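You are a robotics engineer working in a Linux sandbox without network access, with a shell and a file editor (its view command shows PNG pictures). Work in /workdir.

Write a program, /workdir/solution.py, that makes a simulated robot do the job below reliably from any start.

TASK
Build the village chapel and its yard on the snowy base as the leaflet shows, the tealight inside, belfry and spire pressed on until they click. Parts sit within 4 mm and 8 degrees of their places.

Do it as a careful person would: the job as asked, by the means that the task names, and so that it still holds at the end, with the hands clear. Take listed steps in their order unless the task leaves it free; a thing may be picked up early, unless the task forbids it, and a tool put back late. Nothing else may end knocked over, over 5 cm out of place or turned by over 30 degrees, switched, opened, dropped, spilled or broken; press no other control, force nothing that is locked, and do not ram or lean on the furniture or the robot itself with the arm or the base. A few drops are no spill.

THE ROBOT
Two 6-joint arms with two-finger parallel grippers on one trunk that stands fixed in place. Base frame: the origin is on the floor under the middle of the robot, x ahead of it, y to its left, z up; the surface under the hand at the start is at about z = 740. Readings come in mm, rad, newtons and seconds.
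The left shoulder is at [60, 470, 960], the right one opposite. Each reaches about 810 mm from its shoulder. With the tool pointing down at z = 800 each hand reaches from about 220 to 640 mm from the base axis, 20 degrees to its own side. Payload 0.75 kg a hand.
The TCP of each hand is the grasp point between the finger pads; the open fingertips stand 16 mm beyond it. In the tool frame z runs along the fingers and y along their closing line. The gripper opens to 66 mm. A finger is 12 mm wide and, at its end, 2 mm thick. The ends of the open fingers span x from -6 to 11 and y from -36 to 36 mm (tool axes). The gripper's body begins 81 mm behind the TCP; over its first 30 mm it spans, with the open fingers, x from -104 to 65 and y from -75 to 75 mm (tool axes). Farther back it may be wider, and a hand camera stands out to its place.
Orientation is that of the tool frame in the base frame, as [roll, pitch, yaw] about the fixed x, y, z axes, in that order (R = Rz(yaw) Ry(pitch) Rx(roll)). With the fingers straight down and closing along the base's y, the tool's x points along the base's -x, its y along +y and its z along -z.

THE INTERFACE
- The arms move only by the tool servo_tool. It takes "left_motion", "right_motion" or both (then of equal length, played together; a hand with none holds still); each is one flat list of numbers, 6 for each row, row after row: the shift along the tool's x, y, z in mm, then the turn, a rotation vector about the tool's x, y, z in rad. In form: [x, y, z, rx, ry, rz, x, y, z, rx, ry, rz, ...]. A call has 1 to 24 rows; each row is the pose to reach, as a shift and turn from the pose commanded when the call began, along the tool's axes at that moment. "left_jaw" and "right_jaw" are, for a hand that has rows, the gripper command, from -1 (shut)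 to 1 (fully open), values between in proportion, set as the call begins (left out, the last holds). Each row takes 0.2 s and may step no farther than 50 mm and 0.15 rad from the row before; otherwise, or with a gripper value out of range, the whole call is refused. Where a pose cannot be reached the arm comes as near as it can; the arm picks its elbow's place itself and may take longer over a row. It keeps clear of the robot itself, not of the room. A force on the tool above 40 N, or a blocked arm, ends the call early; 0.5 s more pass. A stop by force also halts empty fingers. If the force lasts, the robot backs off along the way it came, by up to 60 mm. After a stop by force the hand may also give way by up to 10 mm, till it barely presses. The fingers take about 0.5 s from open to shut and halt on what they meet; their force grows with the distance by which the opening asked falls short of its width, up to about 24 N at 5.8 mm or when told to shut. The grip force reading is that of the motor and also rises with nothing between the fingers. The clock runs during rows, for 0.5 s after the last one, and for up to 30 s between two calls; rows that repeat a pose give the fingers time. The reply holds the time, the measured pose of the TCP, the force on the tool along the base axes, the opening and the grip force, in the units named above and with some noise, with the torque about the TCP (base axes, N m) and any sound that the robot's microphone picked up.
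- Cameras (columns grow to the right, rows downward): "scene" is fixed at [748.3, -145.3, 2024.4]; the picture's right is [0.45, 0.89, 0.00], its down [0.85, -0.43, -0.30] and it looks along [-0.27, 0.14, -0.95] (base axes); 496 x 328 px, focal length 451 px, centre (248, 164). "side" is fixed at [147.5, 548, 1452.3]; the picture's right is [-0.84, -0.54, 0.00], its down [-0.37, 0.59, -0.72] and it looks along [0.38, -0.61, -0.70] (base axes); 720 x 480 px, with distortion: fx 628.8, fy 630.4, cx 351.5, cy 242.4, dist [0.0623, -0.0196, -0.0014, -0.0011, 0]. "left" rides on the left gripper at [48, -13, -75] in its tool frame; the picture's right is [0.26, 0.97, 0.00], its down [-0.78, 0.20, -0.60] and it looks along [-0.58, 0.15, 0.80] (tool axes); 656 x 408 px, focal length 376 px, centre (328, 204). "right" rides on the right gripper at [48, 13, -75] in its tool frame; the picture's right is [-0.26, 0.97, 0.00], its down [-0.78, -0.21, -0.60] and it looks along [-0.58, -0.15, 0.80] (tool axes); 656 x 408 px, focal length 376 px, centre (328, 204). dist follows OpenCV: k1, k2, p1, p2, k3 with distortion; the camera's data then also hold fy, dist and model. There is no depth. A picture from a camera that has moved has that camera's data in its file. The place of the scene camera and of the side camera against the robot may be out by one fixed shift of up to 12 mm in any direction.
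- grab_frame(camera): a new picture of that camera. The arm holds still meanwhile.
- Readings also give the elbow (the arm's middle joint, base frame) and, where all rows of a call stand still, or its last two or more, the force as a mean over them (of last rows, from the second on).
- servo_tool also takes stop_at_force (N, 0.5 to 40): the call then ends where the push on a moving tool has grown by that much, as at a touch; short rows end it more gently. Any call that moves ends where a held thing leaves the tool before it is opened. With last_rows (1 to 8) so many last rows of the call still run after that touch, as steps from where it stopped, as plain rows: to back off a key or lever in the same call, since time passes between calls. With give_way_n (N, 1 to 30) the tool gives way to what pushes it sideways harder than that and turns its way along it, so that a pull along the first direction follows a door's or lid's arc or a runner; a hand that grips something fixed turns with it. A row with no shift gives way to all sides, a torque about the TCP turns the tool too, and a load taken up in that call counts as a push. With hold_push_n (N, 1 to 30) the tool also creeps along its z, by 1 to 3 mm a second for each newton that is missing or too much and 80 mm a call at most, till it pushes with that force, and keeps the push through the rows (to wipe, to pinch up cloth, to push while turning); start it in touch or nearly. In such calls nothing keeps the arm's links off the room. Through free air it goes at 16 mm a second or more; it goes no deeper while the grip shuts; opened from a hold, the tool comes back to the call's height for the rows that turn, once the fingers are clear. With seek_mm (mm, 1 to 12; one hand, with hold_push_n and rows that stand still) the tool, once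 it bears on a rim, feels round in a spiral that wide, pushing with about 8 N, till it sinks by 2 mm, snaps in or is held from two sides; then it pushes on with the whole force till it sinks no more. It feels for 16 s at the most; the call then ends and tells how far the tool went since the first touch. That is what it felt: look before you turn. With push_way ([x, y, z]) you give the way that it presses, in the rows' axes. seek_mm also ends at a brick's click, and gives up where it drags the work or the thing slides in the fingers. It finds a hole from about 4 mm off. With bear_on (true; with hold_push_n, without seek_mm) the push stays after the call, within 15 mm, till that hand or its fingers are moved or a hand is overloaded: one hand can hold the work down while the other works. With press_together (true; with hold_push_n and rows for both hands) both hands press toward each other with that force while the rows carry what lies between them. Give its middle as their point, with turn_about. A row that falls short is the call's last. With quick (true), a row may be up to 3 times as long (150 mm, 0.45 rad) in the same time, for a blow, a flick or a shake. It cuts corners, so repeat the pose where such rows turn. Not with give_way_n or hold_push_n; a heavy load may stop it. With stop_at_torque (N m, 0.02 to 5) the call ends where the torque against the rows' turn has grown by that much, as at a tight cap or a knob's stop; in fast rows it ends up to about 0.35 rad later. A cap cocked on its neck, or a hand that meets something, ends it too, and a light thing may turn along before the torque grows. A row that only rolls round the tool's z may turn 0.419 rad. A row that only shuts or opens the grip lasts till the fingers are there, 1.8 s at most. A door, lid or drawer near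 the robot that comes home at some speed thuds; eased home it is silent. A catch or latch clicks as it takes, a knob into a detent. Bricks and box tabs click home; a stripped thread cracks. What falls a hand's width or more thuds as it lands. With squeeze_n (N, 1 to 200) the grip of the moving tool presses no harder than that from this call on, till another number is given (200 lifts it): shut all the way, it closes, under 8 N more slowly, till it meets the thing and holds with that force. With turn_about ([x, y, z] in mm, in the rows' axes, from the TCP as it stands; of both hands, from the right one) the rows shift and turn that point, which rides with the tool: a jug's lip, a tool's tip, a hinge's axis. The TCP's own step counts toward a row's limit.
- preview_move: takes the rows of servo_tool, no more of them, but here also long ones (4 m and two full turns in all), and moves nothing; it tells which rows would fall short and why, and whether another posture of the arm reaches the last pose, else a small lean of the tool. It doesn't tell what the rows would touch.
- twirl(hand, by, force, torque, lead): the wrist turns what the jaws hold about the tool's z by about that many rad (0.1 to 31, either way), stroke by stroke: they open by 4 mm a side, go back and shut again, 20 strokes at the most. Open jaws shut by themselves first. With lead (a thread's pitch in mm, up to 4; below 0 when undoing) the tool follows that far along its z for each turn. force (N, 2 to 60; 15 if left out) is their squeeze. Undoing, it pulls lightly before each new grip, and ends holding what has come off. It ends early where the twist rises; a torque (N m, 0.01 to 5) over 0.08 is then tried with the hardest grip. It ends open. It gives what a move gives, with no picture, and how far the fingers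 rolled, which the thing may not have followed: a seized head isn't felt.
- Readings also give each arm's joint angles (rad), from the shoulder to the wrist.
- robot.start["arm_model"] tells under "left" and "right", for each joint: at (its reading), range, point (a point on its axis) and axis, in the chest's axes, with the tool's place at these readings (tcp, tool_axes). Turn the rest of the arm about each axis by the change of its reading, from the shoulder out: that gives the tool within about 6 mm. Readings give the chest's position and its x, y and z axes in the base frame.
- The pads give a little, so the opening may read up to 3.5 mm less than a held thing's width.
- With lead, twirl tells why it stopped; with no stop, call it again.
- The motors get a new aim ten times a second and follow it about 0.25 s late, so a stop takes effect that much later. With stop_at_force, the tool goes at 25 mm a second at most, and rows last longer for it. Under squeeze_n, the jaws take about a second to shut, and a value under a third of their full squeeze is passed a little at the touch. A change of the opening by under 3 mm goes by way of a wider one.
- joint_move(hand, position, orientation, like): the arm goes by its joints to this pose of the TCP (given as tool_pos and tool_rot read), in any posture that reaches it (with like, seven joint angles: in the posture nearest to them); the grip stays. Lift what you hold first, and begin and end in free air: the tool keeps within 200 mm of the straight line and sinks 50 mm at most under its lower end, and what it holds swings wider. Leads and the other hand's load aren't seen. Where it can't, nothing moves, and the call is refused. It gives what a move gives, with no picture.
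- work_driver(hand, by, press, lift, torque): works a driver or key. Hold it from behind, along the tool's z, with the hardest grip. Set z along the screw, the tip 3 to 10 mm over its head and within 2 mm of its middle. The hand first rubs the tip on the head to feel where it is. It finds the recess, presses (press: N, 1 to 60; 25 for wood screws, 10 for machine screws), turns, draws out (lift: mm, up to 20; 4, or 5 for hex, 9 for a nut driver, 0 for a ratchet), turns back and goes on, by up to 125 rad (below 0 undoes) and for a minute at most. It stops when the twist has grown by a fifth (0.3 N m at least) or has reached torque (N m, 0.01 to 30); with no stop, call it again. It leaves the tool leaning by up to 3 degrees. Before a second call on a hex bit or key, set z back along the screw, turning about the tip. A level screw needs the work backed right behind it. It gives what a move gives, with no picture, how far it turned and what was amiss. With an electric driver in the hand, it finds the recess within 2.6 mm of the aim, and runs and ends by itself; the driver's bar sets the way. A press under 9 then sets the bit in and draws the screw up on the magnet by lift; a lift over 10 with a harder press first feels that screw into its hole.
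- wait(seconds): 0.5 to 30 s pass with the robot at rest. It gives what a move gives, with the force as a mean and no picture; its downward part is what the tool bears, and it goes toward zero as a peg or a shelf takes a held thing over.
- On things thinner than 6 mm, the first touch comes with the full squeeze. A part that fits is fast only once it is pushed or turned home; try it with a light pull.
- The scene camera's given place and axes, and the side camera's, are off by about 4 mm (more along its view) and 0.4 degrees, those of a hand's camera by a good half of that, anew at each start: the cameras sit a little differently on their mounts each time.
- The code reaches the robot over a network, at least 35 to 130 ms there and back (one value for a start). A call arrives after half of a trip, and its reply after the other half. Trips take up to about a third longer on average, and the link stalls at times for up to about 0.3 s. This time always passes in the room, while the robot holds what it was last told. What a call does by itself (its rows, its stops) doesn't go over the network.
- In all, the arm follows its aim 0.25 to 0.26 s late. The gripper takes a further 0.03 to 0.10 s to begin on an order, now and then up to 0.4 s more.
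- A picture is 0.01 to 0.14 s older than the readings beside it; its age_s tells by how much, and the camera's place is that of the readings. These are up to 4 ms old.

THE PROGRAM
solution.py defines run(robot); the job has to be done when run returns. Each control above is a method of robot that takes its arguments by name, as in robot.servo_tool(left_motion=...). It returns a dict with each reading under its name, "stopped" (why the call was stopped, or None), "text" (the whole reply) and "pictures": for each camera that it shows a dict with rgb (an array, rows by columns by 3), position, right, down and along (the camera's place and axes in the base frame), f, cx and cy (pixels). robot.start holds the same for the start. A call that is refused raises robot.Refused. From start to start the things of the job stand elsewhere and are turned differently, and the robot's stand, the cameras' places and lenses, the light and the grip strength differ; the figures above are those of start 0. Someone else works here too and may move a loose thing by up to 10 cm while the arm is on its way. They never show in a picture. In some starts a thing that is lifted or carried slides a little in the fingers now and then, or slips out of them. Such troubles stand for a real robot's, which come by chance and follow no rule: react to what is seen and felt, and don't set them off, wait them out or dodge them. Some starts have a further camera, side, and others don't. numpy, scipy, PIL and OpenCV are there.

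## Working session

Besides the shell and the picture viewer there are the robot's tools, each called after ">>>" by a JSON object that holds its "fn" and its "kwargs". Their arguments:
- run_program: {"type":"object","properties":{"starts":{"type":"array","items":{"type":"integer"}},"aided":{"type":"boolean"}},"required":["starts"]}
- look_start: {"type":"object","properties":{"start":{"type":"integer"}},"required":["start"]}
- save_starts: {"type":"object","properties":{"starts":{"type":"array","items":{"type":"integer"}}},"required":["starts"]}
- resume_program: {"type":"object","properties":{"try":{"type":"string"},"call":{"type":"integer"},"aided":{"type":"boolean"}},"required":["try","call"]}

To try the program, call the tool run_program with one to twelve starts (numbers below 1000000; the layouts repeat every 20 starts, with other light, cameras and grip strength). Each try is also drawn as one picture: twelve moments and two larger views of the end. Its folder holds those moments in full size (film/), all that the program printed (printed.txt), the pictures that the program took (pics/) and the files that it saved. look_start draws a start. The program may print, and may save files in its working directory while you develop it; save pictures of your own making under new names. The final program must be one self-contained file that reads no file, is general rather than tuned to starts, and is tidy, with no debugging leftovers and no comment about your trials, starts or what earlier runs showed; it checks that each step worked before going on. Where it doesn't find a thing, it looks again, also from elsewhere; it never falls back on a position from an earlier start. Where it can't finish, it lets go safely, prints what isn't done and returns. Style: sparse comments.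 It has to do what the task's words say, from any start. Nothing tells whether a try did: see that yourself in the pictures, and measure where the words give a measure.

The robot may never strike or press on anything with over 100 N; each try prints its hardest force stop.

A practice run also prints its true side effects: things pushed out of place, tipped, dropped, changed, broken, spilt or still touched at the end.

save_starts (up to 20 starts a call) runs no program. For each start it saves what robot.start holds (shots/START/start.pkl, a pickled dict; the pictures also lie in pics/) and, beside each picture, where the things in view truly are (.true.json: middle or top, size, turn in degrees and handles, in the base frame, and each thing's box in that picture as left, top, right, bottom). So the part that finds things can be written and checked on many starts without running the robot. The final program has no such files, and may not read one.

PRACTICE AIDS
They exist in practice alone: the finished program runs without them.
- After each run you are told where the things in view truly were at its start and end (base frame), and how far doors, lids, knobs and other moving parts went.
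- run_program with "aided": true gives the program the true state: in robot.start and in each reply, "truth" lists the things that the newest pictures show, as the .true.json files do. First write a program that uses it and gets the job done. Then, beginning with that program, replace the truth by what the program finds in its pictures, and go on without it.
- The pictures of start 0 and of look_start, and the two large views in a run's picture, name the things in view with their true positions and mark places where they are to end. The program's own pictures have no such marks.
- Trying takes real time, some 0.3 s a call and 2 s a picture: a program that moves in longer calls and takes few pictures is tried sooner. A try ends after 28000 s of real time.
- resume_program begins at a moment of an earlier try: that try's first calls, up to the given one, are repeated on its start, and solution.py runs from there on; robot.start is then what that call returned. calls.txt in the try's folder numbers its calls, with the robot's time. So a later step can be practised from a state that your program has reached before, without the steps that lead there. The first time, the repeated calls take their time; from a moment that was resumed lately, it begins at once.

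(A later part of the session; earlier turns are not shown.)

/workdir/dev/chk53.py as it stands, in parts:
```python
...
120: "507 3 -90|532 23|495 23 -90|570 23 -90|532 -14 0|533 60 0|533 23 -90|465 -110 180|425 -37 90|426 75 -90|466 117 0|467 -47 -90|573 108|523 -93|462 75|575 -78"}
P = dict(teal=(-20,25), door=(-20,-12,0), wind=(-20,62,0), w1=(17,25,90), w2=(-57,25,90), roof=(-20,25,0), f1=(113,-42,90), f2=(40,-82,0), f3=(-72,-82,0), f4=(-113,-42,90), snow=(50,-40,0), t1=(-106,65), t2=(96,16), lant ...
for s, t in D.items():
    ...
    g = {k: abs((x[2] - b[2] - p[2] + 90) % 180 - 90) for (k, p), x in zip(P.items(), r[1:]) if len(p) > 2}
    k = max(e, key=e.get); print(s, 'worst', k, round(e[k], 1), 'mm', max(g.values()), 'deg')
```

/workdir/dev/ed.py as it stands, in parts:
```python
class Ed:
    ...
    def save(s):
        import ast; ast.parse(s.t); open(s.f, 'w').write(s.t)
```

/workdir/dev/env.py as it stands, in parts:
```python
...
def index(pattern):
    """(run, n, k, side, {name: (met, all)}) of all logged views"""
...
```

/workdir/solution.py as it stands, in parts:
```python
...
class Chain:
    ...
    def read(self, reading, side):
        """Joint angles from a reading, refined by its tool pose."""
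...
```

>>> {"fn": "run_program", "kwargs": {"starts": [122,123,124,125,126,127,128,140,4213,58114,310019,902417]}}

```text
start 122: the program ran to its end; ended at 1153 s after 692 calls; force stops 0; side effects: none; picture: runs/056_start122/film.png
truly, at the start (base frame, mm): snowy base middle [489.0, -20.0, 750.0], turned -101.0 degrees; battery tealight middle [331.0, -274.0, 761.0], turned -85.0 degrees; door gable middle [548.0, 204.0, 804.0], turned -90.0 degrees; window gable middle [587.0, 204.0, 804.0], turned -90.0 degrees; chapel wall middle [470.0, 204.0, 778.0], turned -90.0 degrees; chapel wall middle [509.0, 204.0, 778.0], turned -90.0 degrees; snowy roof middle [573.0, -248.0, 784.0], turned -90.0 degrees; picket fence middle [314.0, 203.0, 766.0], turned -90.0 degrees; picket fence middle [353.0, 203.0, 766.0], turned -90.0 degrees; picket fence middle [392.0, 203.0, 766.0], turned -90.0 degrees; picket fence middle [431.0, 204.0, 766.0], turned -90.0 degrees; snowman middle [326.0, 87.0, 776.0], turned -96.0 degrees; brush tree middle [320.0, 27.0, 781.0], turned -96.0 degrees; brush tree middle [314.0, -33.0, 781.0], turned -96.0 degrees; street lantern middle [308.0, -93.0, 790.0], turned -96.0 degrees; tall brush tree middle [301.0, -152.0, 796.0], turned -96.0 degrees
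truly, at the end (base frame, mm): snowy base middle [451.0, -23.0, 750.0], turned -101.0 degrees; battery tealight middle [480.0, -8.0, 770.0], turned 144.0 degrees; door gable middle [444.0, -1.0, 807.0], turned -101.0 degrees; window gable middle [516.0, -15.0, 807.0], turned -101.0 degrees; chapel wall middle [473.0, -45.0, 792.0], turned 169.0 degrees; chapel wall middle [487.0, 28.0, 792.0], turned -11.0 degrees; snowy roof middle [481.0, -8.0, 850.0], turned -101.0 degrees; picket fence middle [387.0, -125.0, 769.0], turned 169.0 degrees; picket fence middle [363.0, -46.0, 769.0], turned -101.0 degrees; picket fence middle [385.0, 63.0, 769.0], turned -101.0 degrees; picket fence middle [432.0, 96.0, 769.0], turned -11.0 degrees; snowman middle [402.0, -64.0, 779.0], turned -102.0 degrees; brush tree middle [535.0, 68.0, 784.0], turned -101.0 degrees; brush tree middle [448.0, -120.0, 784.0], turned 34.0 degrees; street lantern middle [420.0, 56.0, 793.0], turned -26.0 degrees; tall brush tree middle [502.0, -115.0, 799.0], turned -116.0 degrees
The chapel and its yard are built.

start 123: the program ran to its end; ended at 1095 s after 661 calls; force stops 0; side effects: none; picture: runs/056_start123/film.png
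truly, at the start (base frame, mm): snowy base middle [541.0, -18.0, 750.0], turned -93.0 degrees; battery tealight middle [307.0, -264.0, 761.0], turned -118.0 degrees; door gable middle [550.0, 201.0, 804.0], turned -92.0 degrees; window gable middle [589.0, 200.0, 804.0], turned -92.0 degrees; chapel wall middle [472.0, 204.0, 778.0], turned -92.0 degrees; chapel wall middle [511.0, 203.0, 778.0], turned -92.0 degrees; snowy roof middle [599.0, -245.0, 784.0], turned -86.0 degrees; picket fence middle [316.0, 209.0, 766.0], turned -92.0 degrees; picket fence middle [355.0, 207.0, 766.0], turned -92.0 degrees; picket fence middle [394.0, 206.0, 766.0], turned -92.0 degrees; picket fence middle [433.0, 205.0, 766.0], turned -92.0 degrees; snowman middle [382.0, 91.0, 776.0], turned -109.0 degrees; brush tree middle [363.0, 34.0, 781.0], turned -109.0 degrees; brush tree middle [343.0, -22.0, 781.0], turned -109.0 degrees; street lantern middle [323.0, -79.0, 790.0], turned -109.0 degrees; tall brush tree middle [303.0, -136.0, 796.0], turned -109.0 degrees
truly, at the end (base frame, mm): snowy base middle [511.0, 8.0, 750.0], turned -92.0 degrees; battery tealight middle [537.0, 27.0, 770.0], turned -180.0 degrees; door gable middle [501.0, 28.0, 807.0], turned -92.0 degrees; window gable middle [575.0, 25.0, 807.0], turned -92.0 degrees; chapel wall middle [536.0, -10.0, 792.0], turned -2.0 degrees; chapel wall middle [539.0, 64.0, 792.0], turned -2.0 degrees; snowy roof middle [540.0, 27.0, 850.0], turned -93.0 degrees; picket fence middle [464.0, -103.0, 769.0], turned 178.0 degrees; picket fence middle [428.0, -28.0, 769.0], turned -92.0 degrees; picket fence middle [432.0, 83.0, 769.0], turned 88.0 degrees; picket fence middle [474.0, 122.0, 769.0], turned 178.0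 degrees; snowman middle [469.0, -40.0, 779.0], turned -92.0 degrees; brush tree middle [580.0, 111.0, 784.0], turned 117.0 degrees; brush tree middle [523.0, -89.0, 784.0], turned -107.0 degrees; street lantern middle [468.0, 82.0, 793.0], turned -18.0 degrees; tall brush tree middle [576.0, -75.0, 799.0], turned -78.0 degrees
The chapel and its yard are built.

start 124: the program ran to its end; ended at 1187 s after 744 calls; force stops 0; side effects: none; picture: runs/056_start124/film.png
truly, at the start (base frame, mm): snowy base middle [490.0, -18.0, 750.0], turned -84.0 degrees; battery tealight middle [369.0, -278.0, 761.0], turned -90.0 degrees; door gable middle [582.0, 211.0, 804.0], turned -86.0 degrees; window gable middle [621.0, 214.0, 804.0], turned -86.0 degrees; chapel wall middle [505.0, 206.0, 778.0], turned -86.0 degrees; chapel wall middle [544.0, 208.0, 778.0], turned -86.0 degrees; snowy roof middle [573.0, -248.0, 784.0], turned -90.0 degrees; picket fence middle [349.0, 196.0, 766.0], turned -86.0 degrees; picket fence middle [388.0, 198.0, 766.0], turned -86.0 degrees; picket fence middle [427.0, 201.0, 766.0], turned -86.0 degrees; picket fence middle [466.0, 203.0, 766.0], turned -86.0 degrees; snowman middle [316.0, 71.0, 776.0], turned -84.0 degrees; brush tree middle [322.0, 11.0, 781.0], turned -84.0 degrees; brush tree middle [328.0, -49.0, 781.0], turned -84.0 degrees; street lantern middle [334.0, -108.0, 790.0], turned -84.0 degrees; tall brush tree middle [340.0, -168.0, 796.0], turned -84.0 degrees
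truly, at the end (base frame, mm): snowy base middle [491.0, -16.0, 750.0], turned -84.0 degrees; battery tealight middle [514.0, 6.0, 770.0], turned 126.0 degrees; door gable middle [477.0, 2.0, 807.0], turned -84.0 degrees; window gable middle [551.0, 10.0, 807.0], turned -84.0 degrees; chapel wall middle [518.0, -30.0, 792.0], turned 6.0 degrees; chapel wall middle [510.0, 43.0, 792.0], turned 6.0 degrees; snowy roof middle [515.0, 6.0, 850.0], turned -84.0 degrees; picket fence middle [461.0, -133.0, 769.0], turned -174.0 degrees; picket fence middle [413.0, -64.0, 769.0], turned -84.0 degrees; picket fence middle [402.0, 47.0, 769.0], turned -85.0 degrees; picket fence middle [438.0, 92.0, 769.0], turned 6.0 degrees; snowman middle [456.0, -70.0, 779.0], turned -85.0 degrees; brush tree middle [545.0, 96.0, 784.0], turned 66.0 degrees; brush tree middle [517.0, -110.0, 784.0], turned -99.0 degrees; street lantern middle [438.0, 51.0, 793.0], turned 7.0 degrees; tall brush tree middle [567.0, -89.0, 799.0], turned -145.0 degrees
The chapel and its yard are built.

start 125: the program ran to its end; ended at 1067 s after 690 calls; force stops 0; side effects: none; picture: runs/056_start125/film.png
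truly, at the start (base frame, mm): snowy base middle [486.0, -22.0, 750.0], turned -100.0 degrees; battery tealight middle [305.0, -272.0, 761.0], turned -97.0 degrees; door gable middle [574.0, 214.0, 804.0], turned -89.0 degrees; window gable middle [613.0, 215.0, 804.0], turned -89.0 degrees; chapel wall middle [496.0, 212.0, 778.0], turned -89.0 degrees; chapel wall middle [535.0, 213.0, 778.0], turned -89.0 degrees; snowy roof middle [573.0, -248.0, 784.0], turned -90.0 degrees; picket fence middle [340.0, 209.0, 766.0], turned -89.0 degrees; picket fence middle [379.0, 209.0, 766.0], turned -89.0 degrees; picket fence middle [418.0, 210.0, 766.0], turned -89.0 degrees; picket fence middle [457.0, 211.0, 766.0], turned -89.0 degrees; snowman middle [318.0, 55.0, 776.0], turned -92.0 degrees; brush tree middle [316.0, -5.0, 781.0], turned -92.0 degrees; brush tree middle [314.0, -64.0, 781.0], turned -92.0 degrees; street lantern middle [313.0, -124.0, 790.0], turned -92.0 degrees; tall brush tree middle [311.0, -184.0, 796.0], turned -92.0 degrees
truly, at the end (base frame, mm): snowy base middle [479.0, -24.0, 750.0], turned -101.0 degrees; battery tealight middle [508.0, -8.0, 770.0], turned 0.0 degrees; door gable middle [471.0, -2.0, 807.0], turned -101.0 degrees; window gable middle [544.0, -16.0, 807.0], turned -101.0 degrees; chapel wall middle [500.0, -46.0, 792.0], turned 169.0 degrees; chapel wall middle [514.0, 27.0, 792.0], turned -11.0 degrees; snowy roof middle [508.0, -10.0, 849.0], turned -101.0 degrees; picket fence middle [417.0, -127.0, 769.0], turned 169.0 degrees; picket fence middle [391.0, -49.0, 769.0], turned -100.0 degrees; picket fence middle [411.0, 62.0, 769.0], turned -101.0 degrees; picket fence middle [459.0, 96.0, 769.0], turned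 -11.0 degrees; snowman middle [430.0, -66.0, 779.0], turned -101.0 degrees; brush tree middle [562.0, 68.0, 784.0], turned -71.0 degrees; brush tree middle [477.0, -121.0, 784.0], turned 95.0 degrees; street lantern middle [447.0, 55.0, 793.0], turned -26.0 degrees; tall brush tree middle [531.0, -115.0, 799.0], turned -85.0 degrees
The chapel and its yard are built.

start 126: the program ran to its end; ended at 1141 s after 730 calls; force stops 0; side effects: none; picture: runs/056_start126/film.png
truly, at the start (base frame, mm): snowy base middle [542.0, -28.0, 750.0], turned -85.0 degrees; battery tealight middle [370.0, -262.0, 761.0], turned -122.0 degrees; door gable middle [551.0, 196.0, 804.0], turned -95.0 degrees; window gable middle [589.0, 192.0, 804.0], turned -95.0 degrees; chapel wall middle [473.0, 203.0, 778.0], turned -95.0 degrees; chapel wall middle [512.0, 199.0, 778.0], turned -95.0 degrees; snowy roof middle [583.0, -245.0, 784.0], turned -88.0 degrees; picket fence middle [317.0, 217.0, 766.0], turned -95.0 degrees; picket fence middle [356.0, 214.0, 766.0], turned -95.0 degrees; picket fence middle [395.0, 210.0, 766.0], turned -95.0 degrees; picket fence middle [434.0, 206.0, 766.0], turned -95.0 degrees; snowman middle [330.0, 76.0, 776.0], turned -97.0 degrees; brush tree middle [323.0, 17.0, 781.0], turned -97.0 degrees; brush tree middle [315.0, -43.0, 781.0], turned -97.0 degrees; street lantern middle [308.0, -103.0, 790.0], turned -97.0 degrees; tall brush tree middle [300.0, -162.0, 796.0], turned -97.0 degrees
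truly, at the end (base frame, mm): snowy base middle [507.0, -8.0, 750.0], turned -85.0 degrees; battery tealight middle [531.0, 15.0, 770.0], turned 49.0 degrees; door gable middle [493.0, 10.0, 807.0], turned -85.0 degrees; window gable middle [567.0, 17.0, 807.0], turned -84.0 degrees; chapel wall middle [533.0, -23.0, 792.0], turned 5.0 degrees; chapel wall middle [526.0, 50.0, 792.0], turned 5.0 degrees; snowy roof middle [531.0, 14.0, 850.0], turned -85.0 degrees; picket fence middle [476.0, -124.0, 769.0], turned -175.0 degrees; picket fence middle [429.0, -56.0, 769.0], turned -85.0 degrees; picket fence middle [419.0, 55.0, 769.0], turned -85.0 degrees; picket fence middle [454.0, 100.0, 769.0], turned 5.0 degrees; snowman middle [472.0, -62.0, 779.0], turned -85.0 degrees; brush tree middle [561.0, 104.0, 784.0], turned -160.0 degrees; brush tree middle [532.0, -102.0, 784.0], turned 5.0 degrees; street lantern middle [454.0, 59.0, 793.0], turned -13.0 degrees; tall brush tree middle [582.0, -81.0, 799.0], turned 170.0 degrees
The chapel and its yard are built.

start 127: the program ran to its end; ended at 1189 s after 776 calls; force stops 0; side effects: none; picture: runs/056_start127/film.png
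truly, at the start (base frame, mm): snowy base middle [532.0, -24.0, 750.0], turned -92.0 degrees; battery tealight middle [301.0, -204.0, 761.0], turned -63.0 degrees; door gable middle [544.0, 199.0, 804.0], turned -90.0 degrees; window gable middle [583.0, 199.0, 804.0], turned -90.0 degrees; chapel wall middle [466.0, 200.0, 778.0], turned -90.0 degrees; chapel wall middle [505.0, 199.0, 778.0], turned -90.0 degrees; snowy roof middle [581.0, -237.0, 784.0], turned -87.0 degrees; picket fence middle [310.0, 200.0, 766.0], turned -90.0 degrees; picket fence middle [349.0, 200.0, 766.0], turned -90.0 degrees; picket fence middle [388.0, 200.0, 766.0], turned -90.0 degrees; picket fence middle [427.0, 200.0, 766.0], turned -90.0 degrees; snowman middle [385.0, 27.0, 776.0], turned -91.0 degrees; brush tree middle [384.0, -33.0, 781.0], turned -91.0 degrees; brush tree middle [383.0, -93.0, 781.0], turned -91.0 degrees; street lantern middle [383.0, -153.0, 790.0], turned -91.0 degrees; tall brush tree middle [382.0, -213.0, 796.0], turned -91.0 degrees
truly, at the end (base frame, mm): snowy base middle [512.0, -12.0, 750.0], turned -90.0 degrees; battery tealight middle [537.0, 8.0, 770.0], turned 90.0 degrees; door gable middle [500.0, 8.0, 807.0], turned -90.0 degrees; window gable middle [574.0, 8.0, 807.0], turned -90.0 degrees; chapel wall middle [537.0, -29.0, 792.0], turned 0.0 degrees; chapel wall middle [537.0, 45.0, 792.0], turned 0.0 degrees; snowy roof middle [538.0, 8.0, 849.0], turned -90.0 degrees; picket fence middle [469.0, -125.0, 769.0], turned 179.0 degrees; picket fence middle [430.0, -51.0, 769.0], turned 89.0 degrees; picket fence middle [430.0, 61.0, 769.0], turned -90.0 degrees; picket fence middle [470.0, 101.0, 769.0], turned 0.0 degrees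; snowman middle [472.0, -62.0, 779.0], turned -90.0 degrees; brush tree middle [577.0, 94.0, 784.0], turned -180.0 degrees; brush tree middle [527.0, -108.0, 784.0], turned 1.0 degrees; street lantern middle [467.0, 60.0, 793.0], turned -30.0 degrees; tall brush tree middle [580.0, -92.0, 799.0], turned -120.0 degrees
The chapel and its yard are built.

start 128: the program ran to its end; ended at 1016 s after 654 calls; force stops 0; side effects: none; picture: runs/056_start128/film.png
truly, at the start (base frame, mm): snowy base middle [474.0, -25.0, 750.0], turned -86.0 degrees; battery tealight middle [384.0, -282.0, 761.0], turned -99.0 degrees; door gable middle [528.0, 209.0, 804.0], turned -85.0 degrees; window gable middle [567.0, 212.0, 804.0], turned -85.0 degrees; chapel wall middle [450.0, 203.0, 778.0], turned -85.0 degrees; chapel wall middle [489.0, 206.0, 778.0], turned -85.0 degrees; snowy roof middle [573.0, -248.0, 784.0], turned -90.0 degrees; picket fence middle [295.0, 190.0, 766.0], turned -85.0 degrees; picket fence middle [334.0, 193.0, 766.0], turned -85.0 degrees; picket fence middle [373.0, 196.0, 766.0], turned -85.0 degrees; picket fence middle [412.0, 199.0, 766.0], turned -85.0 degrees; snowman middle [304.0, 63.0, 776.0], turned -91.0 degrees; brush tree middle [303.0, 3.0, 781.0], turned -91.0 degrees; brush tree middle [302.0, -57.0, 781.0], turned -91.0 degrees; street lantern middle [301.0, -117.0, 790.0], turned -91.0 degrees; tall brush tree middle [300.0, -177.0, 796.0], turned -91.0 degrees
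truly, at the end (base frame, mm): snowy base middle [477.0, -25.0, 750.0], turned -87.0 degrees; battery tealight middle [500.0, -3.0, 770.0], turned 126.0 degrees; door gable middle [463.0, -5.0, 807.0], turned -86.0 degrees; window gable middle [538.0, -1.0, 807.0], turned -86.0 degrees; chapel wall middle [503.0, -40.0, 792.0], turned 3.0 degrees; chapel wall middle [498.0, 33.0, 792.0], turned 3.0 degrees; snowy roof middle [502.0, -3.0, 850.0], turned -87.0 degrees; picket fence middle [442.0, -140.0, 769.0], turned -177.0 degrees; picket fence middle [397.0, -70.0, 769.0], turned -87.0 degrees; picket fence middle [391.0, 42.0, 769.0], turned -87.0 degrees; picket fence middle [429.0, 85.0, 769.0], turned 3.0 degrees; snowman middle [440.0, -77.0, 779.0], turned -87.0 degrees; brush tree middle [535.0, 85.0, 784.0], turned 64.0 degrees; brush tree middle [498.0, -119.0, 784.0], turned -87.0 degrees; street lantern middle [427.0, 44.0, 793.0], turned -15.0 degrees; tall brush tree middle [549.0, -100.0, 799.0], turned -102.0 degrees
The chapel and its yard are built.

start 140: the program ran to its end; ended at 1198 s after 710 calls; force stops 0; side effects: none; picture: runs/056_start140/film.png
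truly, at the start (base frame, mm): snowy base middle [546.0, -9.0, 750.0], turned -91.0 degrees; battery tealight middle [302.0, -249.0, 761.0], turned -97.0 degrees; door gable middle [563.0, 200.0, 804.0], turned -90.0 degrees; window gable middle [602.0, 200.0, 804.0], turned -90.0 degrees; chapel wall middle [485.0, 199.0, 778.0], turned -90.0 degrees; chapel wall middle [524.0, 199.0, 778.0], turned -90.0 degrees; snowy roof middle [549.0, -228.0, 784.0], turned -96.0 degrees; picket fence middle [329.0, 198.0, 766.0], turned -90.0 degrees; picket fence middle [368.0, 198.0, 766.0], turned -90.0 degrees; picket fence middle [407.0, 198.0, 766.0], turned -90.0 degrees; picket fence middle [446.0, 199.0, 766.0], turned -90.0 degrees; snowman middle [330.0, 57.0, 776.0], turned -77.0 degrees; brush tree middle [343.0, -1.0, 781.0], turned -77.0 degrees; brush tree middle [357.0, -60.0, 781.0], turned -77.0 degrees; street lantern middle [370.0, -118.0, 790.0], turned -77.0 degrees; tall brush tree middle [384.0, -177.0, 796.0], turned -77.0 degrees
truly, at the end (base frame, mm): snowy base middle [508.0, 4.0, 750.0], turned -90.0 degrees; battery tealight middle [534.0, 24.0, 770.0], turned 54.0 degrees; door gable middle [497.0, 24.0, 807.0], turned -90.0 degrees; window gable middle [571.0, 23.0, 807.0], turned -90.0 degrees; chapel wall middle [534.0, -13.0, 792.0], turned 0.0 degrees; chapel wall middle [534.0, 61.0, 792.0], turned 0.0 degrees; snowy roof middle [534.0, 24.0, 849.0], turned -91.0 degrees; picket fence middle [466.0, -109.0, 769.0], turned 180.0 degrees; picket fence middle [426.0, -35.0, 769.0], turned 90.0 degrees; picket fence middle [427.0, 76.0, 769.0], turned -91.0 degrees; picket fence middle [468.0, 117.0, 769.0], turned 0.0 degrees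; snowman middle [468.0, -46.0, 779.0], turned -90.0 degrees; brush tree middle [574.0, 109.0, 784.0], turned 180.0 degrees; brush tree middle [524.0, -92.0, 784.0], turned 135.0 degrees; street lantern middle [463.0, 76.0, 793.0], turned -30.0 degrees; tall brush tree middle [576.0, -77.0, 799.0], turned 30.0 degrees
The chapel and its yard are built.

start 4213: the program ran to its end; ended at 1114 s after 712 calls; force stops 0; side effects: none; picture: runs/056_start4213/film.png
truly, at the start (base frame, mm): snowy base middle [500.0, -11.0, 750.0], turned -95.0 degrees; battery tealight middle [373.0, -286.0, 761.0], turned -88.0 degrees; door gable middle [596.0, 208.0, 804.0], turned -92.0 degrees; window gable middle [635.0, 207.0, 804.0], turned -92.0 degrees; chapel wall middle [518.0, 210.0, 778.0], turned -92.0 degrees; chapel wall middle [557.0, 209.0, 778.0], turned -92.0 degrees; snowy roof middle [547.0, -232.0, 784.0], turned -89.0 degrees; picket fence middle [362.0, 215.0, 766.0], turned -92.0 degrees; picket fence middle [401.0, 214.0, 766.0], turned -92.0 degrees; picket fence middle [440.0, 212.0, 766.0], turned -92.0 degrees; picket fence middle [479.0, 211.0, 766.0], turned -92.0 degrees; snowman middle [303.0, 54.0, 776.0], turned -94.0 degrees; brush tree middle [299.0, -6.0, 781.0], turned -94.0 degrees; brush tree middle [295.0, -66.0, 781.0], turned -94.0 degrees; street lantern middle [292.0, -125.0, 790.0], turned -94.0 degrees; tall brush tree middle [288.0, -185.0, 796.0], turned -94.0 degrees
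truly, at the end (base frame, mm): snowy base middle [473.0, -12.0, 750.0], turned -95.0 degrees; battery tealight middle [500.0, 6.0, 770.0], turned -152.0 degrees; door gable middle [463.0, 9.0, 807.0], turned -95.0 degrees; window gable middle [537.0, 2.0, 807.0], turned -95.0 degrees; chapel wall middle [497.0, -31.0, 792.0], turned -5.0 degrees; chapel wall middle [503.0, 42.0, 792.0], turned -5.0 degrees; snowy roof middle [500.0, 6.0, 849.0], turned -95.0 degrees; picket fence middle [422.0, -121.0, 769.0], turned 176.0 degrees; picket fence middle [388.0, -46.0, 769.0], turned -95.0 degrees; picket fence middle [397.0, 66.0, 769.0], turned -95.0 degrees; picket fence middle [440.0, 103.0, 769.0], turned -5.0 degrees; snowman middle [429.0, -59.0, 779.0], turned -95.0 degrees; brush tree middle [546.0, 88.0, 784.0], turned -84.0 degrees; brush tree middle [481.0, -109.0, 784.0], turned -125.0 degrees; street lantern middle [433.0, 63.0, 793.0], turned -19.0 degrees; tall brush tree middle [535.0, -97.0, 799.0], turned -95.0 degrees
The chapel and its yard are built.

start 58114: the program ran to its end; ended at 1216 s after 789 calls; force stops 0; side effects: none; picture: runs/056_start58114/film.png
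truly, at the start (base frame, mm): snowy base middle [545.0, -8.0, 750.0], turned -94.0 degrees; battery tealight middle [351.0, -257.0, 761.0], turned -89.0 degrees; door gable middle [592.0, 216.0, 804.0], turned -91.0 degrees; window gable middle [631.0, 215.0, 804.0], turned -91.0 degrees; chapel wall middle [514.0, 218.0, 778.0], turned -91.0 degrees; chapel wall middle [553.0, 217.0, 778.0], turned -91.0 degrees; snowy roof middle [567.0, -235.0, 784.0], turned -84.0 degrees; picket fence middle [358.0, 221.0, 766.0], turned -91.0 degrees; picket fence middle [397.0, 220.0, 766.0], turned -91.0 degrees; picket fence middle [436.0, 219.0, 766.0], turned -91.0 degrees; picket fence middle [475.0, 219.0, 766.0], turned -91.0 degrees; snowman middle [351.0, 50.0, 776.0], turned -91.0 degrees; brush tree middle [350.0, -10.0, 781.0], turned -91.0 degrees; brush tree middle [350.0, -70.0, 781.0], turned -91.0 degrees; street lantern middle [349.0, -130.0, 790.0], turned -91.0 degrees; tall brush tree middle [349.0, -190.0, 796.0], turned -91.0 degrees
truly, at the end (base frame, mm): snowy base middle [504.0, -6.0, 750.0], turned -91.0 degrees; door gable middle [493.0, 15.0, 807.0], turned -91.0 degrees; window gable middle [567.0, 14.0, 807.0], turned -91.0 degrees; chapel wall middle [530.0, -23.0, 792.0], turned -1.0 degrees; chapel wall middle [531.0, 51.0, 792.0], turned -1.0 degrees; snowy roof middle [530.0, 14.0, 849.0], turned -91.0 degrees; picket fence middle [461.0, -118.0, 769.0], turned 180.0 degrees; picket fence middle [422.0, -45.0, 769.0], turned -91.0 degrees; picket fence middle [423.0, 67.0, 769.0], turned -90.0 degrees; picket fence middle [463.0, 108.0, 769.0], turned -1.0 degrees; snowman middle [464.0, -55.0, 779.0], turned -91.0 degrees;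 brush tree middle [570.0, 100.0, 784.0], turned 176.0 degrees; brush tree middle [519.0, -102.0, 784.0], turned 134.0 degrees; street lantern middle [459.0, 67.0, 793.0], turned -16.0 degrees; tall brush tree middle [572.0, -86.0, 799.0], turned -136.0 degrees; belfry middle [530.0, 14.0, 903.0], turned -151.0 degrees
The chapel and its yard are built.

start 310019: the program ran to its end; ended at 1089 s after 677 calls; force stops 0; side effects: none; picture: runs/056_start310019/film.png
truly, at the start (base frame, mm): snowy base middle [524.0, -17.0, 750.0], turned -90.0 degrees; battery tealight middle [368.0, -201.0, 761.0], turned -100.0 degrees; door gable middle [545.0, 201.0, 804.0], turned -93.0 degrees; window gable middle [584.0, 199.0, 804.0], turned -93.0 degrees; chapel wall middle [467.0, 205.0, 778.0], turned -93.0 degrees; chapel wall middle [506.0, 203.0, 778.0], turned -93.0 degrees; snowy roof middle [565.0, -238.0, 784.0], turned -93.0 degrees; picket fence middle [311.0, 214.0, 766.0], turned -93.0 degrees; picket fence middle [350.0, 212.0, 766.0], turned -93.0 degrees; picket fence middle [389.0, 210.0, 766.0], turned -93.0 degrees; picket fence middle [428.0, 207.0, 766.0], turned -93.0 degrees; snowman middle [293.0, 92.0, 776.0], turned -87.0 degrees; brush tree middle [296.0, 32.0, 781.0], turned -87.0 degrees; brush tree middle [299.0, -28.0, 781.0], turned -87.0 degrees; street lantern middle [302.0, -88.0, 790.0], turned -87.0 degrees; tall brush tree middle [305.0, -148.0, 796.0], turned -87.0 degrees
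truly, at the end (base frame, mm): snowy base middle [521.0, -9.0, 750.0], turned -90.0 degrees; battery tealight middle [546.0, 11.0, 770.0], turned 170.0 degrees; door gable middle [508.0, 11.0, 807.0], turned -90.0 degrees; window gable middle [583.0, 11.0, 807.0], turned -90.0 degrees; chapel wall middle [546.0, -26.0, 792.0], turned 0.0 degrees; chapel wall middle [545.0, 48.0, 792.0], turned 0.0 degrees; snowy roof middle [547.0, 11.0, 849.0], turned -90.0 degrees; picket fence middle [479.0, -122.0, 769.0], turned -180.0 degrees; picket fence middle [438.0, -50.0, 769.0], turned 90.0 degrees; picket fence middle [439.0, 62.0, 769.0], turned 90.0 degrees; picket fence middle [479.0, 103.0, 769.0], turned -180.0 degrees; snowman middle [481.0, -59.0, 779.0], turned -90.0 degrees; brush tree middle [585.0, 97.0, 784.0], turned 30.0 degrees; brush tree middle [537.0, -105.0, 784.0], turned -105.0 degrees; street lantern middle [474.0, 62.0, 793.0], turned -11.0 degrees; tall brush tree middle [589.0, -89.0, 799.0], turned 166.0 degrees
The chapel and its yard are built.

start 902417: the program ran to its end; ended at 1152 s after 727 calls; force stops 0; side effects: none; picture: runs/056_start902417/film.png
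truly, at the start (base frame, mm): snowy base middle [520.0, -24.0, 750.0], turned -85.0 degrees; battery tealight middle [358.0, -238.0, 761.0], turned -110.0 degrees; door gable middle [539.0, 202.0, 804.0], turned -90.0 degrees; window gable middle [578.0, 202.0, 804.0], turned -90.0 degrees; chapel wall middle [461.0, 203.0, 778.0], turned -90.0 degrees; chapel wall middle [500.0, 203.0, 778.0], turned -90.0 degrees; snowy roof middle [570.0, -245.0, 784.0], turned -94.0 degrees; picket fence middle [305.0, 204.0, 766.0], turned -90.0 degrees; picket fence middle [344.0, 204.0, 766.0], turned -90.0 degrees; picket fence middle [383.0, 204.0, 766.0], turned -90.0 degrees; picket fence middle [422.0, 203.0, 766.0], turned -90.0 degrees; snowman middle [300.0, 90.0, 776.0], turned -80.0 degrees; brush tree middle [311.0, 31.0, 781.0], turned -80.0 degrees; brush tree middle [321.0, -28.0, 781.0], turned -80.0 degrees; street lantern middle [332.0, -87.0, 790.0], turned -80.0 degrees; tall brush tree middle [343.0, -146.0, 796.0], turned -80.0 degrees
truly, at the end (base frame, mm): snowy base middle [508.0, -9.0, 750.0], turned -84.0 degrees; battery tealight middle [532.0, 14.0, 770.0], turned 136.0 degrees; door gable middle [494.0, 9.0, 807.0], turned -85.0 degrees; window gable middle [568.0, 17.0, 807.0], turned -85.0 degrees; chapel wall middle [535.0, -24.0, 792.0], turned 5.0 degrees; chapel wall middle [528.0, 49.0, 792.0], turned 6.0 degrees; snowy roof middle [532.0, 13.0, 850.0], turned -84.0 degrees; picket fence middle [477.0, -126.0, 769.0], turned -174.0 degrees; picket fence middle [430.0, -57.0, 769.0], turned -84.0 degrees; picket fence middle [419.0, 54.0, 769.0], turned -84.0 degrees; picket fence middle [455.0, 100.0, 769.0], turned 6.0 degrees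; snowman middle [473.0, -63.0, 779.0], turned -85.0 degrees; brush tree middle [562.0, 102.0, 784.0], turned 111.0 degrees; brush tree middle [533.0, -103.0, 784.0], turned -151.0 degrees; street lantern middle [455.0, 58.0, 793.0], turned -9.0 degrees; tall brush tree middle [583.0, -82.0, 799.0], turned -114.0 degrees
The chapel and its yard are built.
```

```bash
cd /workdir && python - <<'EOF'
t = open('dev/chk53.py').read()
D = '''D = {
122: "451 -23 -101|480 -8|444 -1 -101|516 -15 -101|473 -45 169|487 28 -11|481 -8 -101|387 -125 169|363 -46 -101|385 63 -101|432 96 -11|402 -64 -102|535 68|448 -120|420 56|502 -115",
123: "511 8 -92|537 27|501 28 -92|575 25 -92|536 -10 -2|539 64 -2|540 27 -93|464 -103 178|428 -28 -92|432 83 88|474 122 178|469 -40 -92|580 111|523 -89|468 82|576 -75",
124: "491 -16 -84|514 6|477 2 -84|551 10 -84|518 -30 6|510 43 6|515 6 -84|461 -133 -174|413 -64 -84|402 47 -85|438 92 6|456 -70 -85|545 96|517 -110|438 51|567 -89",
125: "479 -24 -101|508 -8|471 -2 -101|544 -16 -101|500 -46 169|514 27 -11|508 -10 -101|417 -127 169|391 -49 -100|411 62 -101|459 96 -11|430 -66 -101|562 68|477 -121|447 55|531 -115",
126: "507 -8 -85|531 15|493 10 -85|567 17 -84|533 -23 5|526 50 5|531 14 -85|476 -124 -175|429 -56 -85|419 55 -85|454 100 5|472 -62 -85|561 104|532 -102|454 59|582 -81",
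127: "512 -12 -90|537 8|500 8 -90|574 8 -90|537 -29 0|537 45 0|538 8 -90|469 -125 179|430 -51 89|430 61 -90|470 101 0|472 -62 -90|577 94|527 -108|467 60|580 -92",
128: "477 -25 -87|500 -3|463 -5 -86|538 -1 -86|503 -40 3|498 33 3|502 -3 -87|442 -140 -177|397 -70 -87|391 42 -87|429 85 3|440 -77 -87|535 85|498 -119|427 44|549 -100",
140: "508 4 -90|534 24|497 24 -90|571 23 -90|534 -13 0|534 61 0|534 24 -91|466 -109 180|426 -35 90|427 76 -91|468 117 0|468 -46 -90|574 109|524 -92|463 76|576 -77",
4213: "473 -12 -95|500 6|463 9 -95|537 2 -95|497 -31 -5|503 42 -5|500 6 -95|422 -121 176|388 -46 -95|397 66 -95|440 103 -5|429 -59 -95|546 88|481 -109|433 63|535 -97",
58114: "504 -6 -91|nan nan|493 15 -91|567 14 -91|530 -23 -1|531 51 -1|530 14 -91|461 -118 180|422 -45 -91|423 67 -90|463 108 -1|464 -55 -91|570 100|519 -102|459 67|572 -86",
310019: "521 -9 -90|546 11|508 11 -90|583 11 -90|546 -26 0|545 48 0|547 11 -90|479 -122 -180|438 -50 90|439 62 90|479 103 -180|481 -59 -90|585 97|537 -105|474 62|589 -89",
902417: "508 -9 -84|532 14|494 9 -85|568 17 -85|535 -24 5|528 49 6|532 13 -84|477 -126 -174|430 -57 -84|419 54 -84|455 100 6|473 -63 -85|562 102|533 -103|455 58|583 -82"}
'''
exec(t[:t.index('D = {')] + D + t[t.index('P = dict'):].replace("k = max(e", "e = {k: v for k, v in e.items() if v == v}; k = max(e"))
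import glob, os
from PIL import Image, ImageDraw
def pics(d): return sorted(glob.glob(d + '/pics/*.png'), key=lambda f: int(os.path.basename(f).split('_')[0]))
M = Image.new('RGB', (410 * 4, 255 * 3))
for i, d in enumerate(sorted(glob.glob('runs/056_*'), key=lambda d: int(d.split('start')[1]))):
    im = Image.open(pics(d)[-1]).convert('RGB').resize((410, 255)); ImageDraw.Draw(im).text((4, 4), d[9:], fill=(255, 255, 0)); M.paste(im, (410 * (i % 4), 255 * (i // 4)))
M.save('view/end56.png')
fs = pics('runs/056_start58114'); print(len(fs))
M = Image.new('RGB', (410 * 4, 255 * 3))
for i, f in enumerate(fs[28:112:7]):
    im = Image.open(f).convert('RGB').resize((410, 255)); ImageDraw.Draw(im).text((4, 4), os.path.basename(f), fill=(255, 255, 0)); M.paste(im, (410 * (i % 4), 255 * (i // 4)))
M.save('view/tea56.png')
EOF
md5sum solution.py runs/056_start122/solution.py
```

```text
122 worst roof 1.6 mm 1.0 deg
123 worst roof 3.3 mm 1.0 deg
124 worst roof 1.3 mm 1.0 deg
125 worst f2 1.4 mm 1.0 deg
126 worst t1 1.7 mm 1.0 deg
127 worst f1 1.0 mm 1.0 deg
128 worst t1 1.6 mm 1.0 deg
140 worst f4 2.0 mm 1.0 deg
4213 worst f4 1.6 mm 1.0 deg
58114 worst tall 1.8 mm 1.0 deg
310019 worst f2 1.4 mm 0.0 deg
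902417 worst w2 1.7 mm 1.0 deg
282
9a62a50a5270e3c211adededcd0e9843  solution.py
9a62a50a5270e3c211adededcd0e9843  runs/056_start122/solution.py
```

View /workdir/view/end56.png

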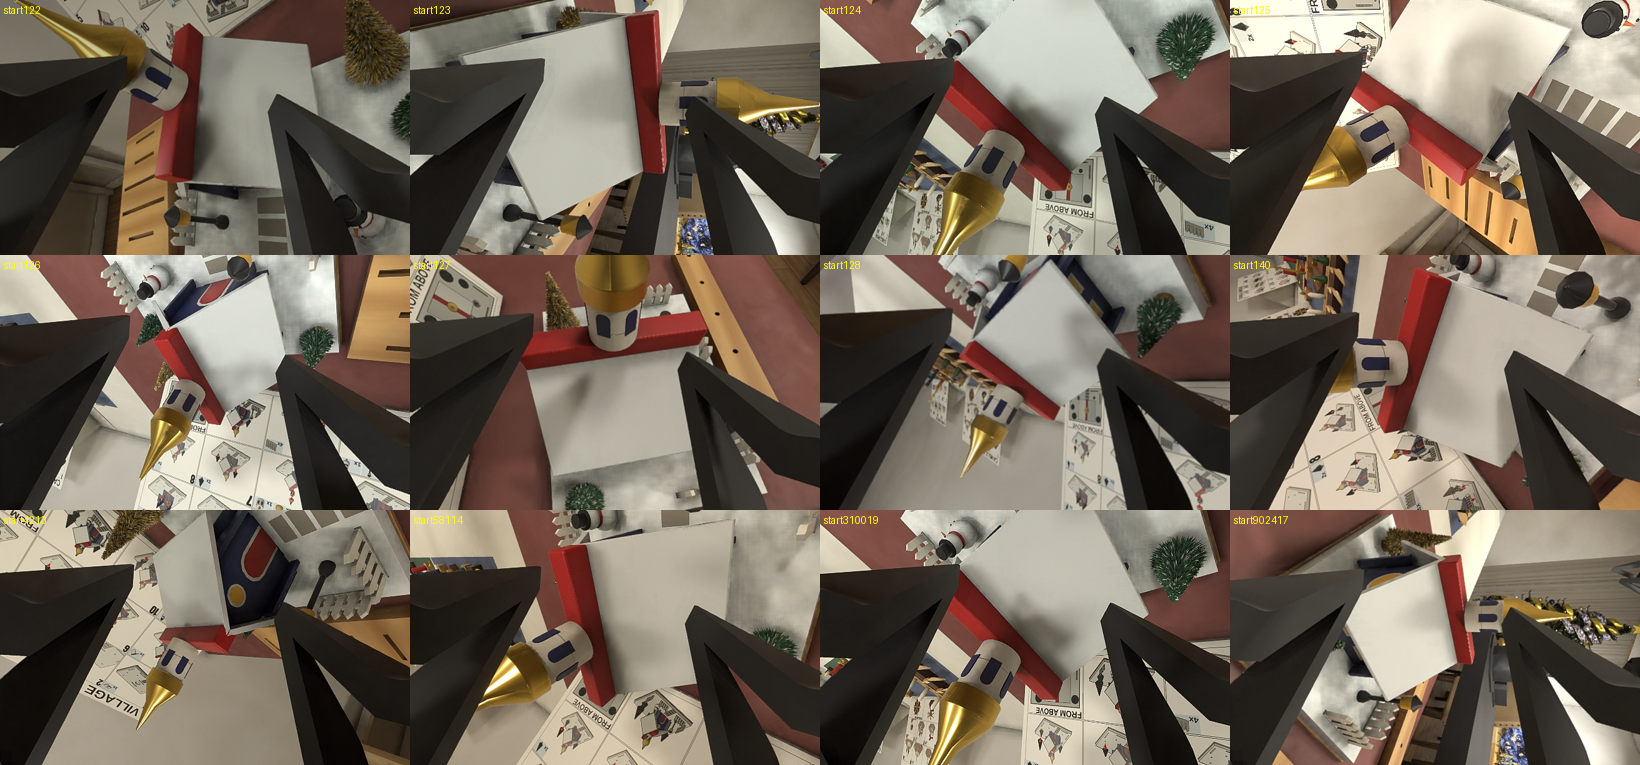

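View /workdir/view/tea56.png

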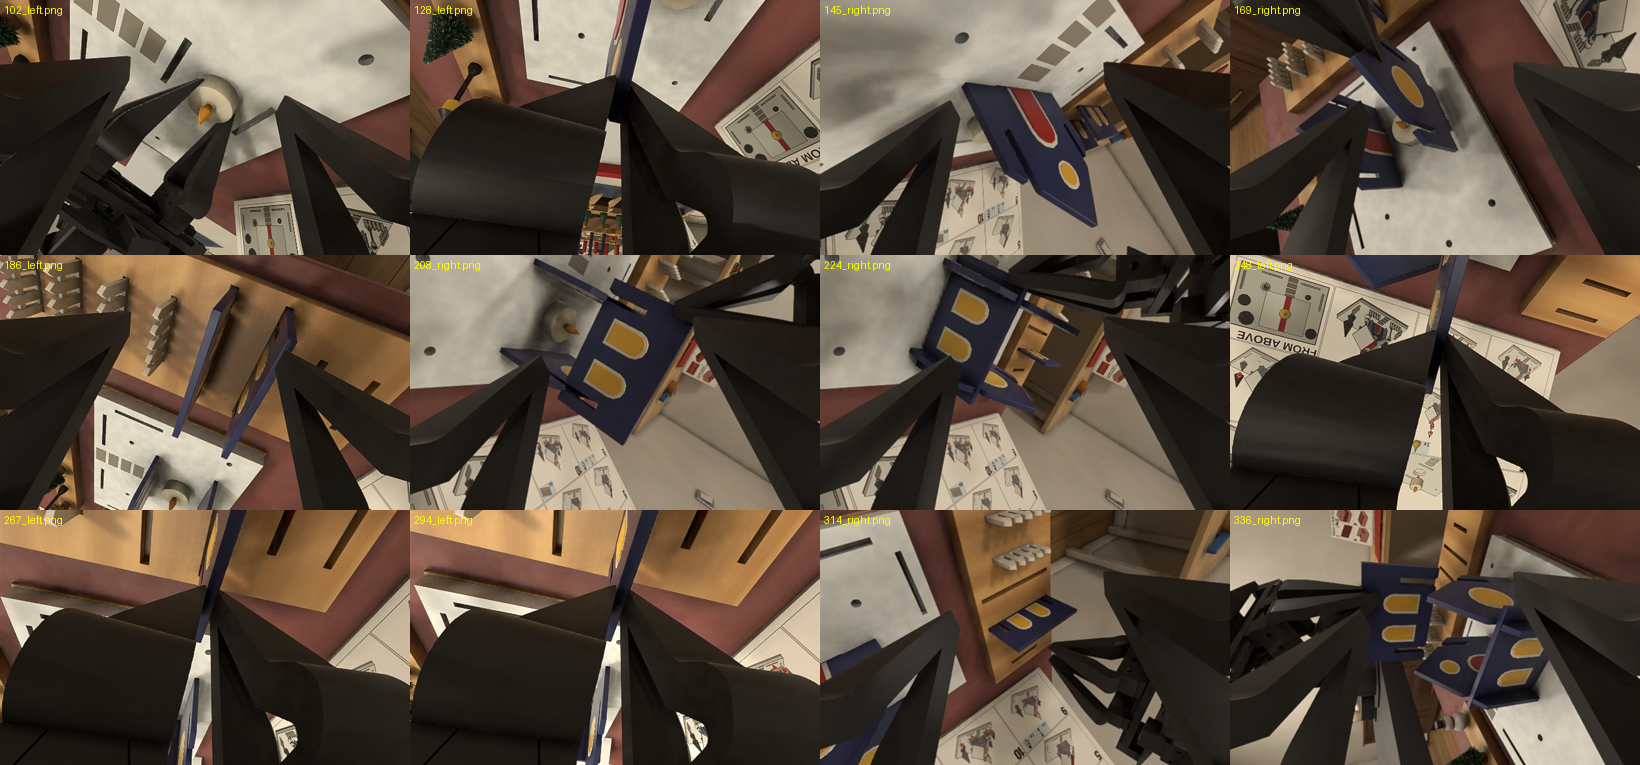

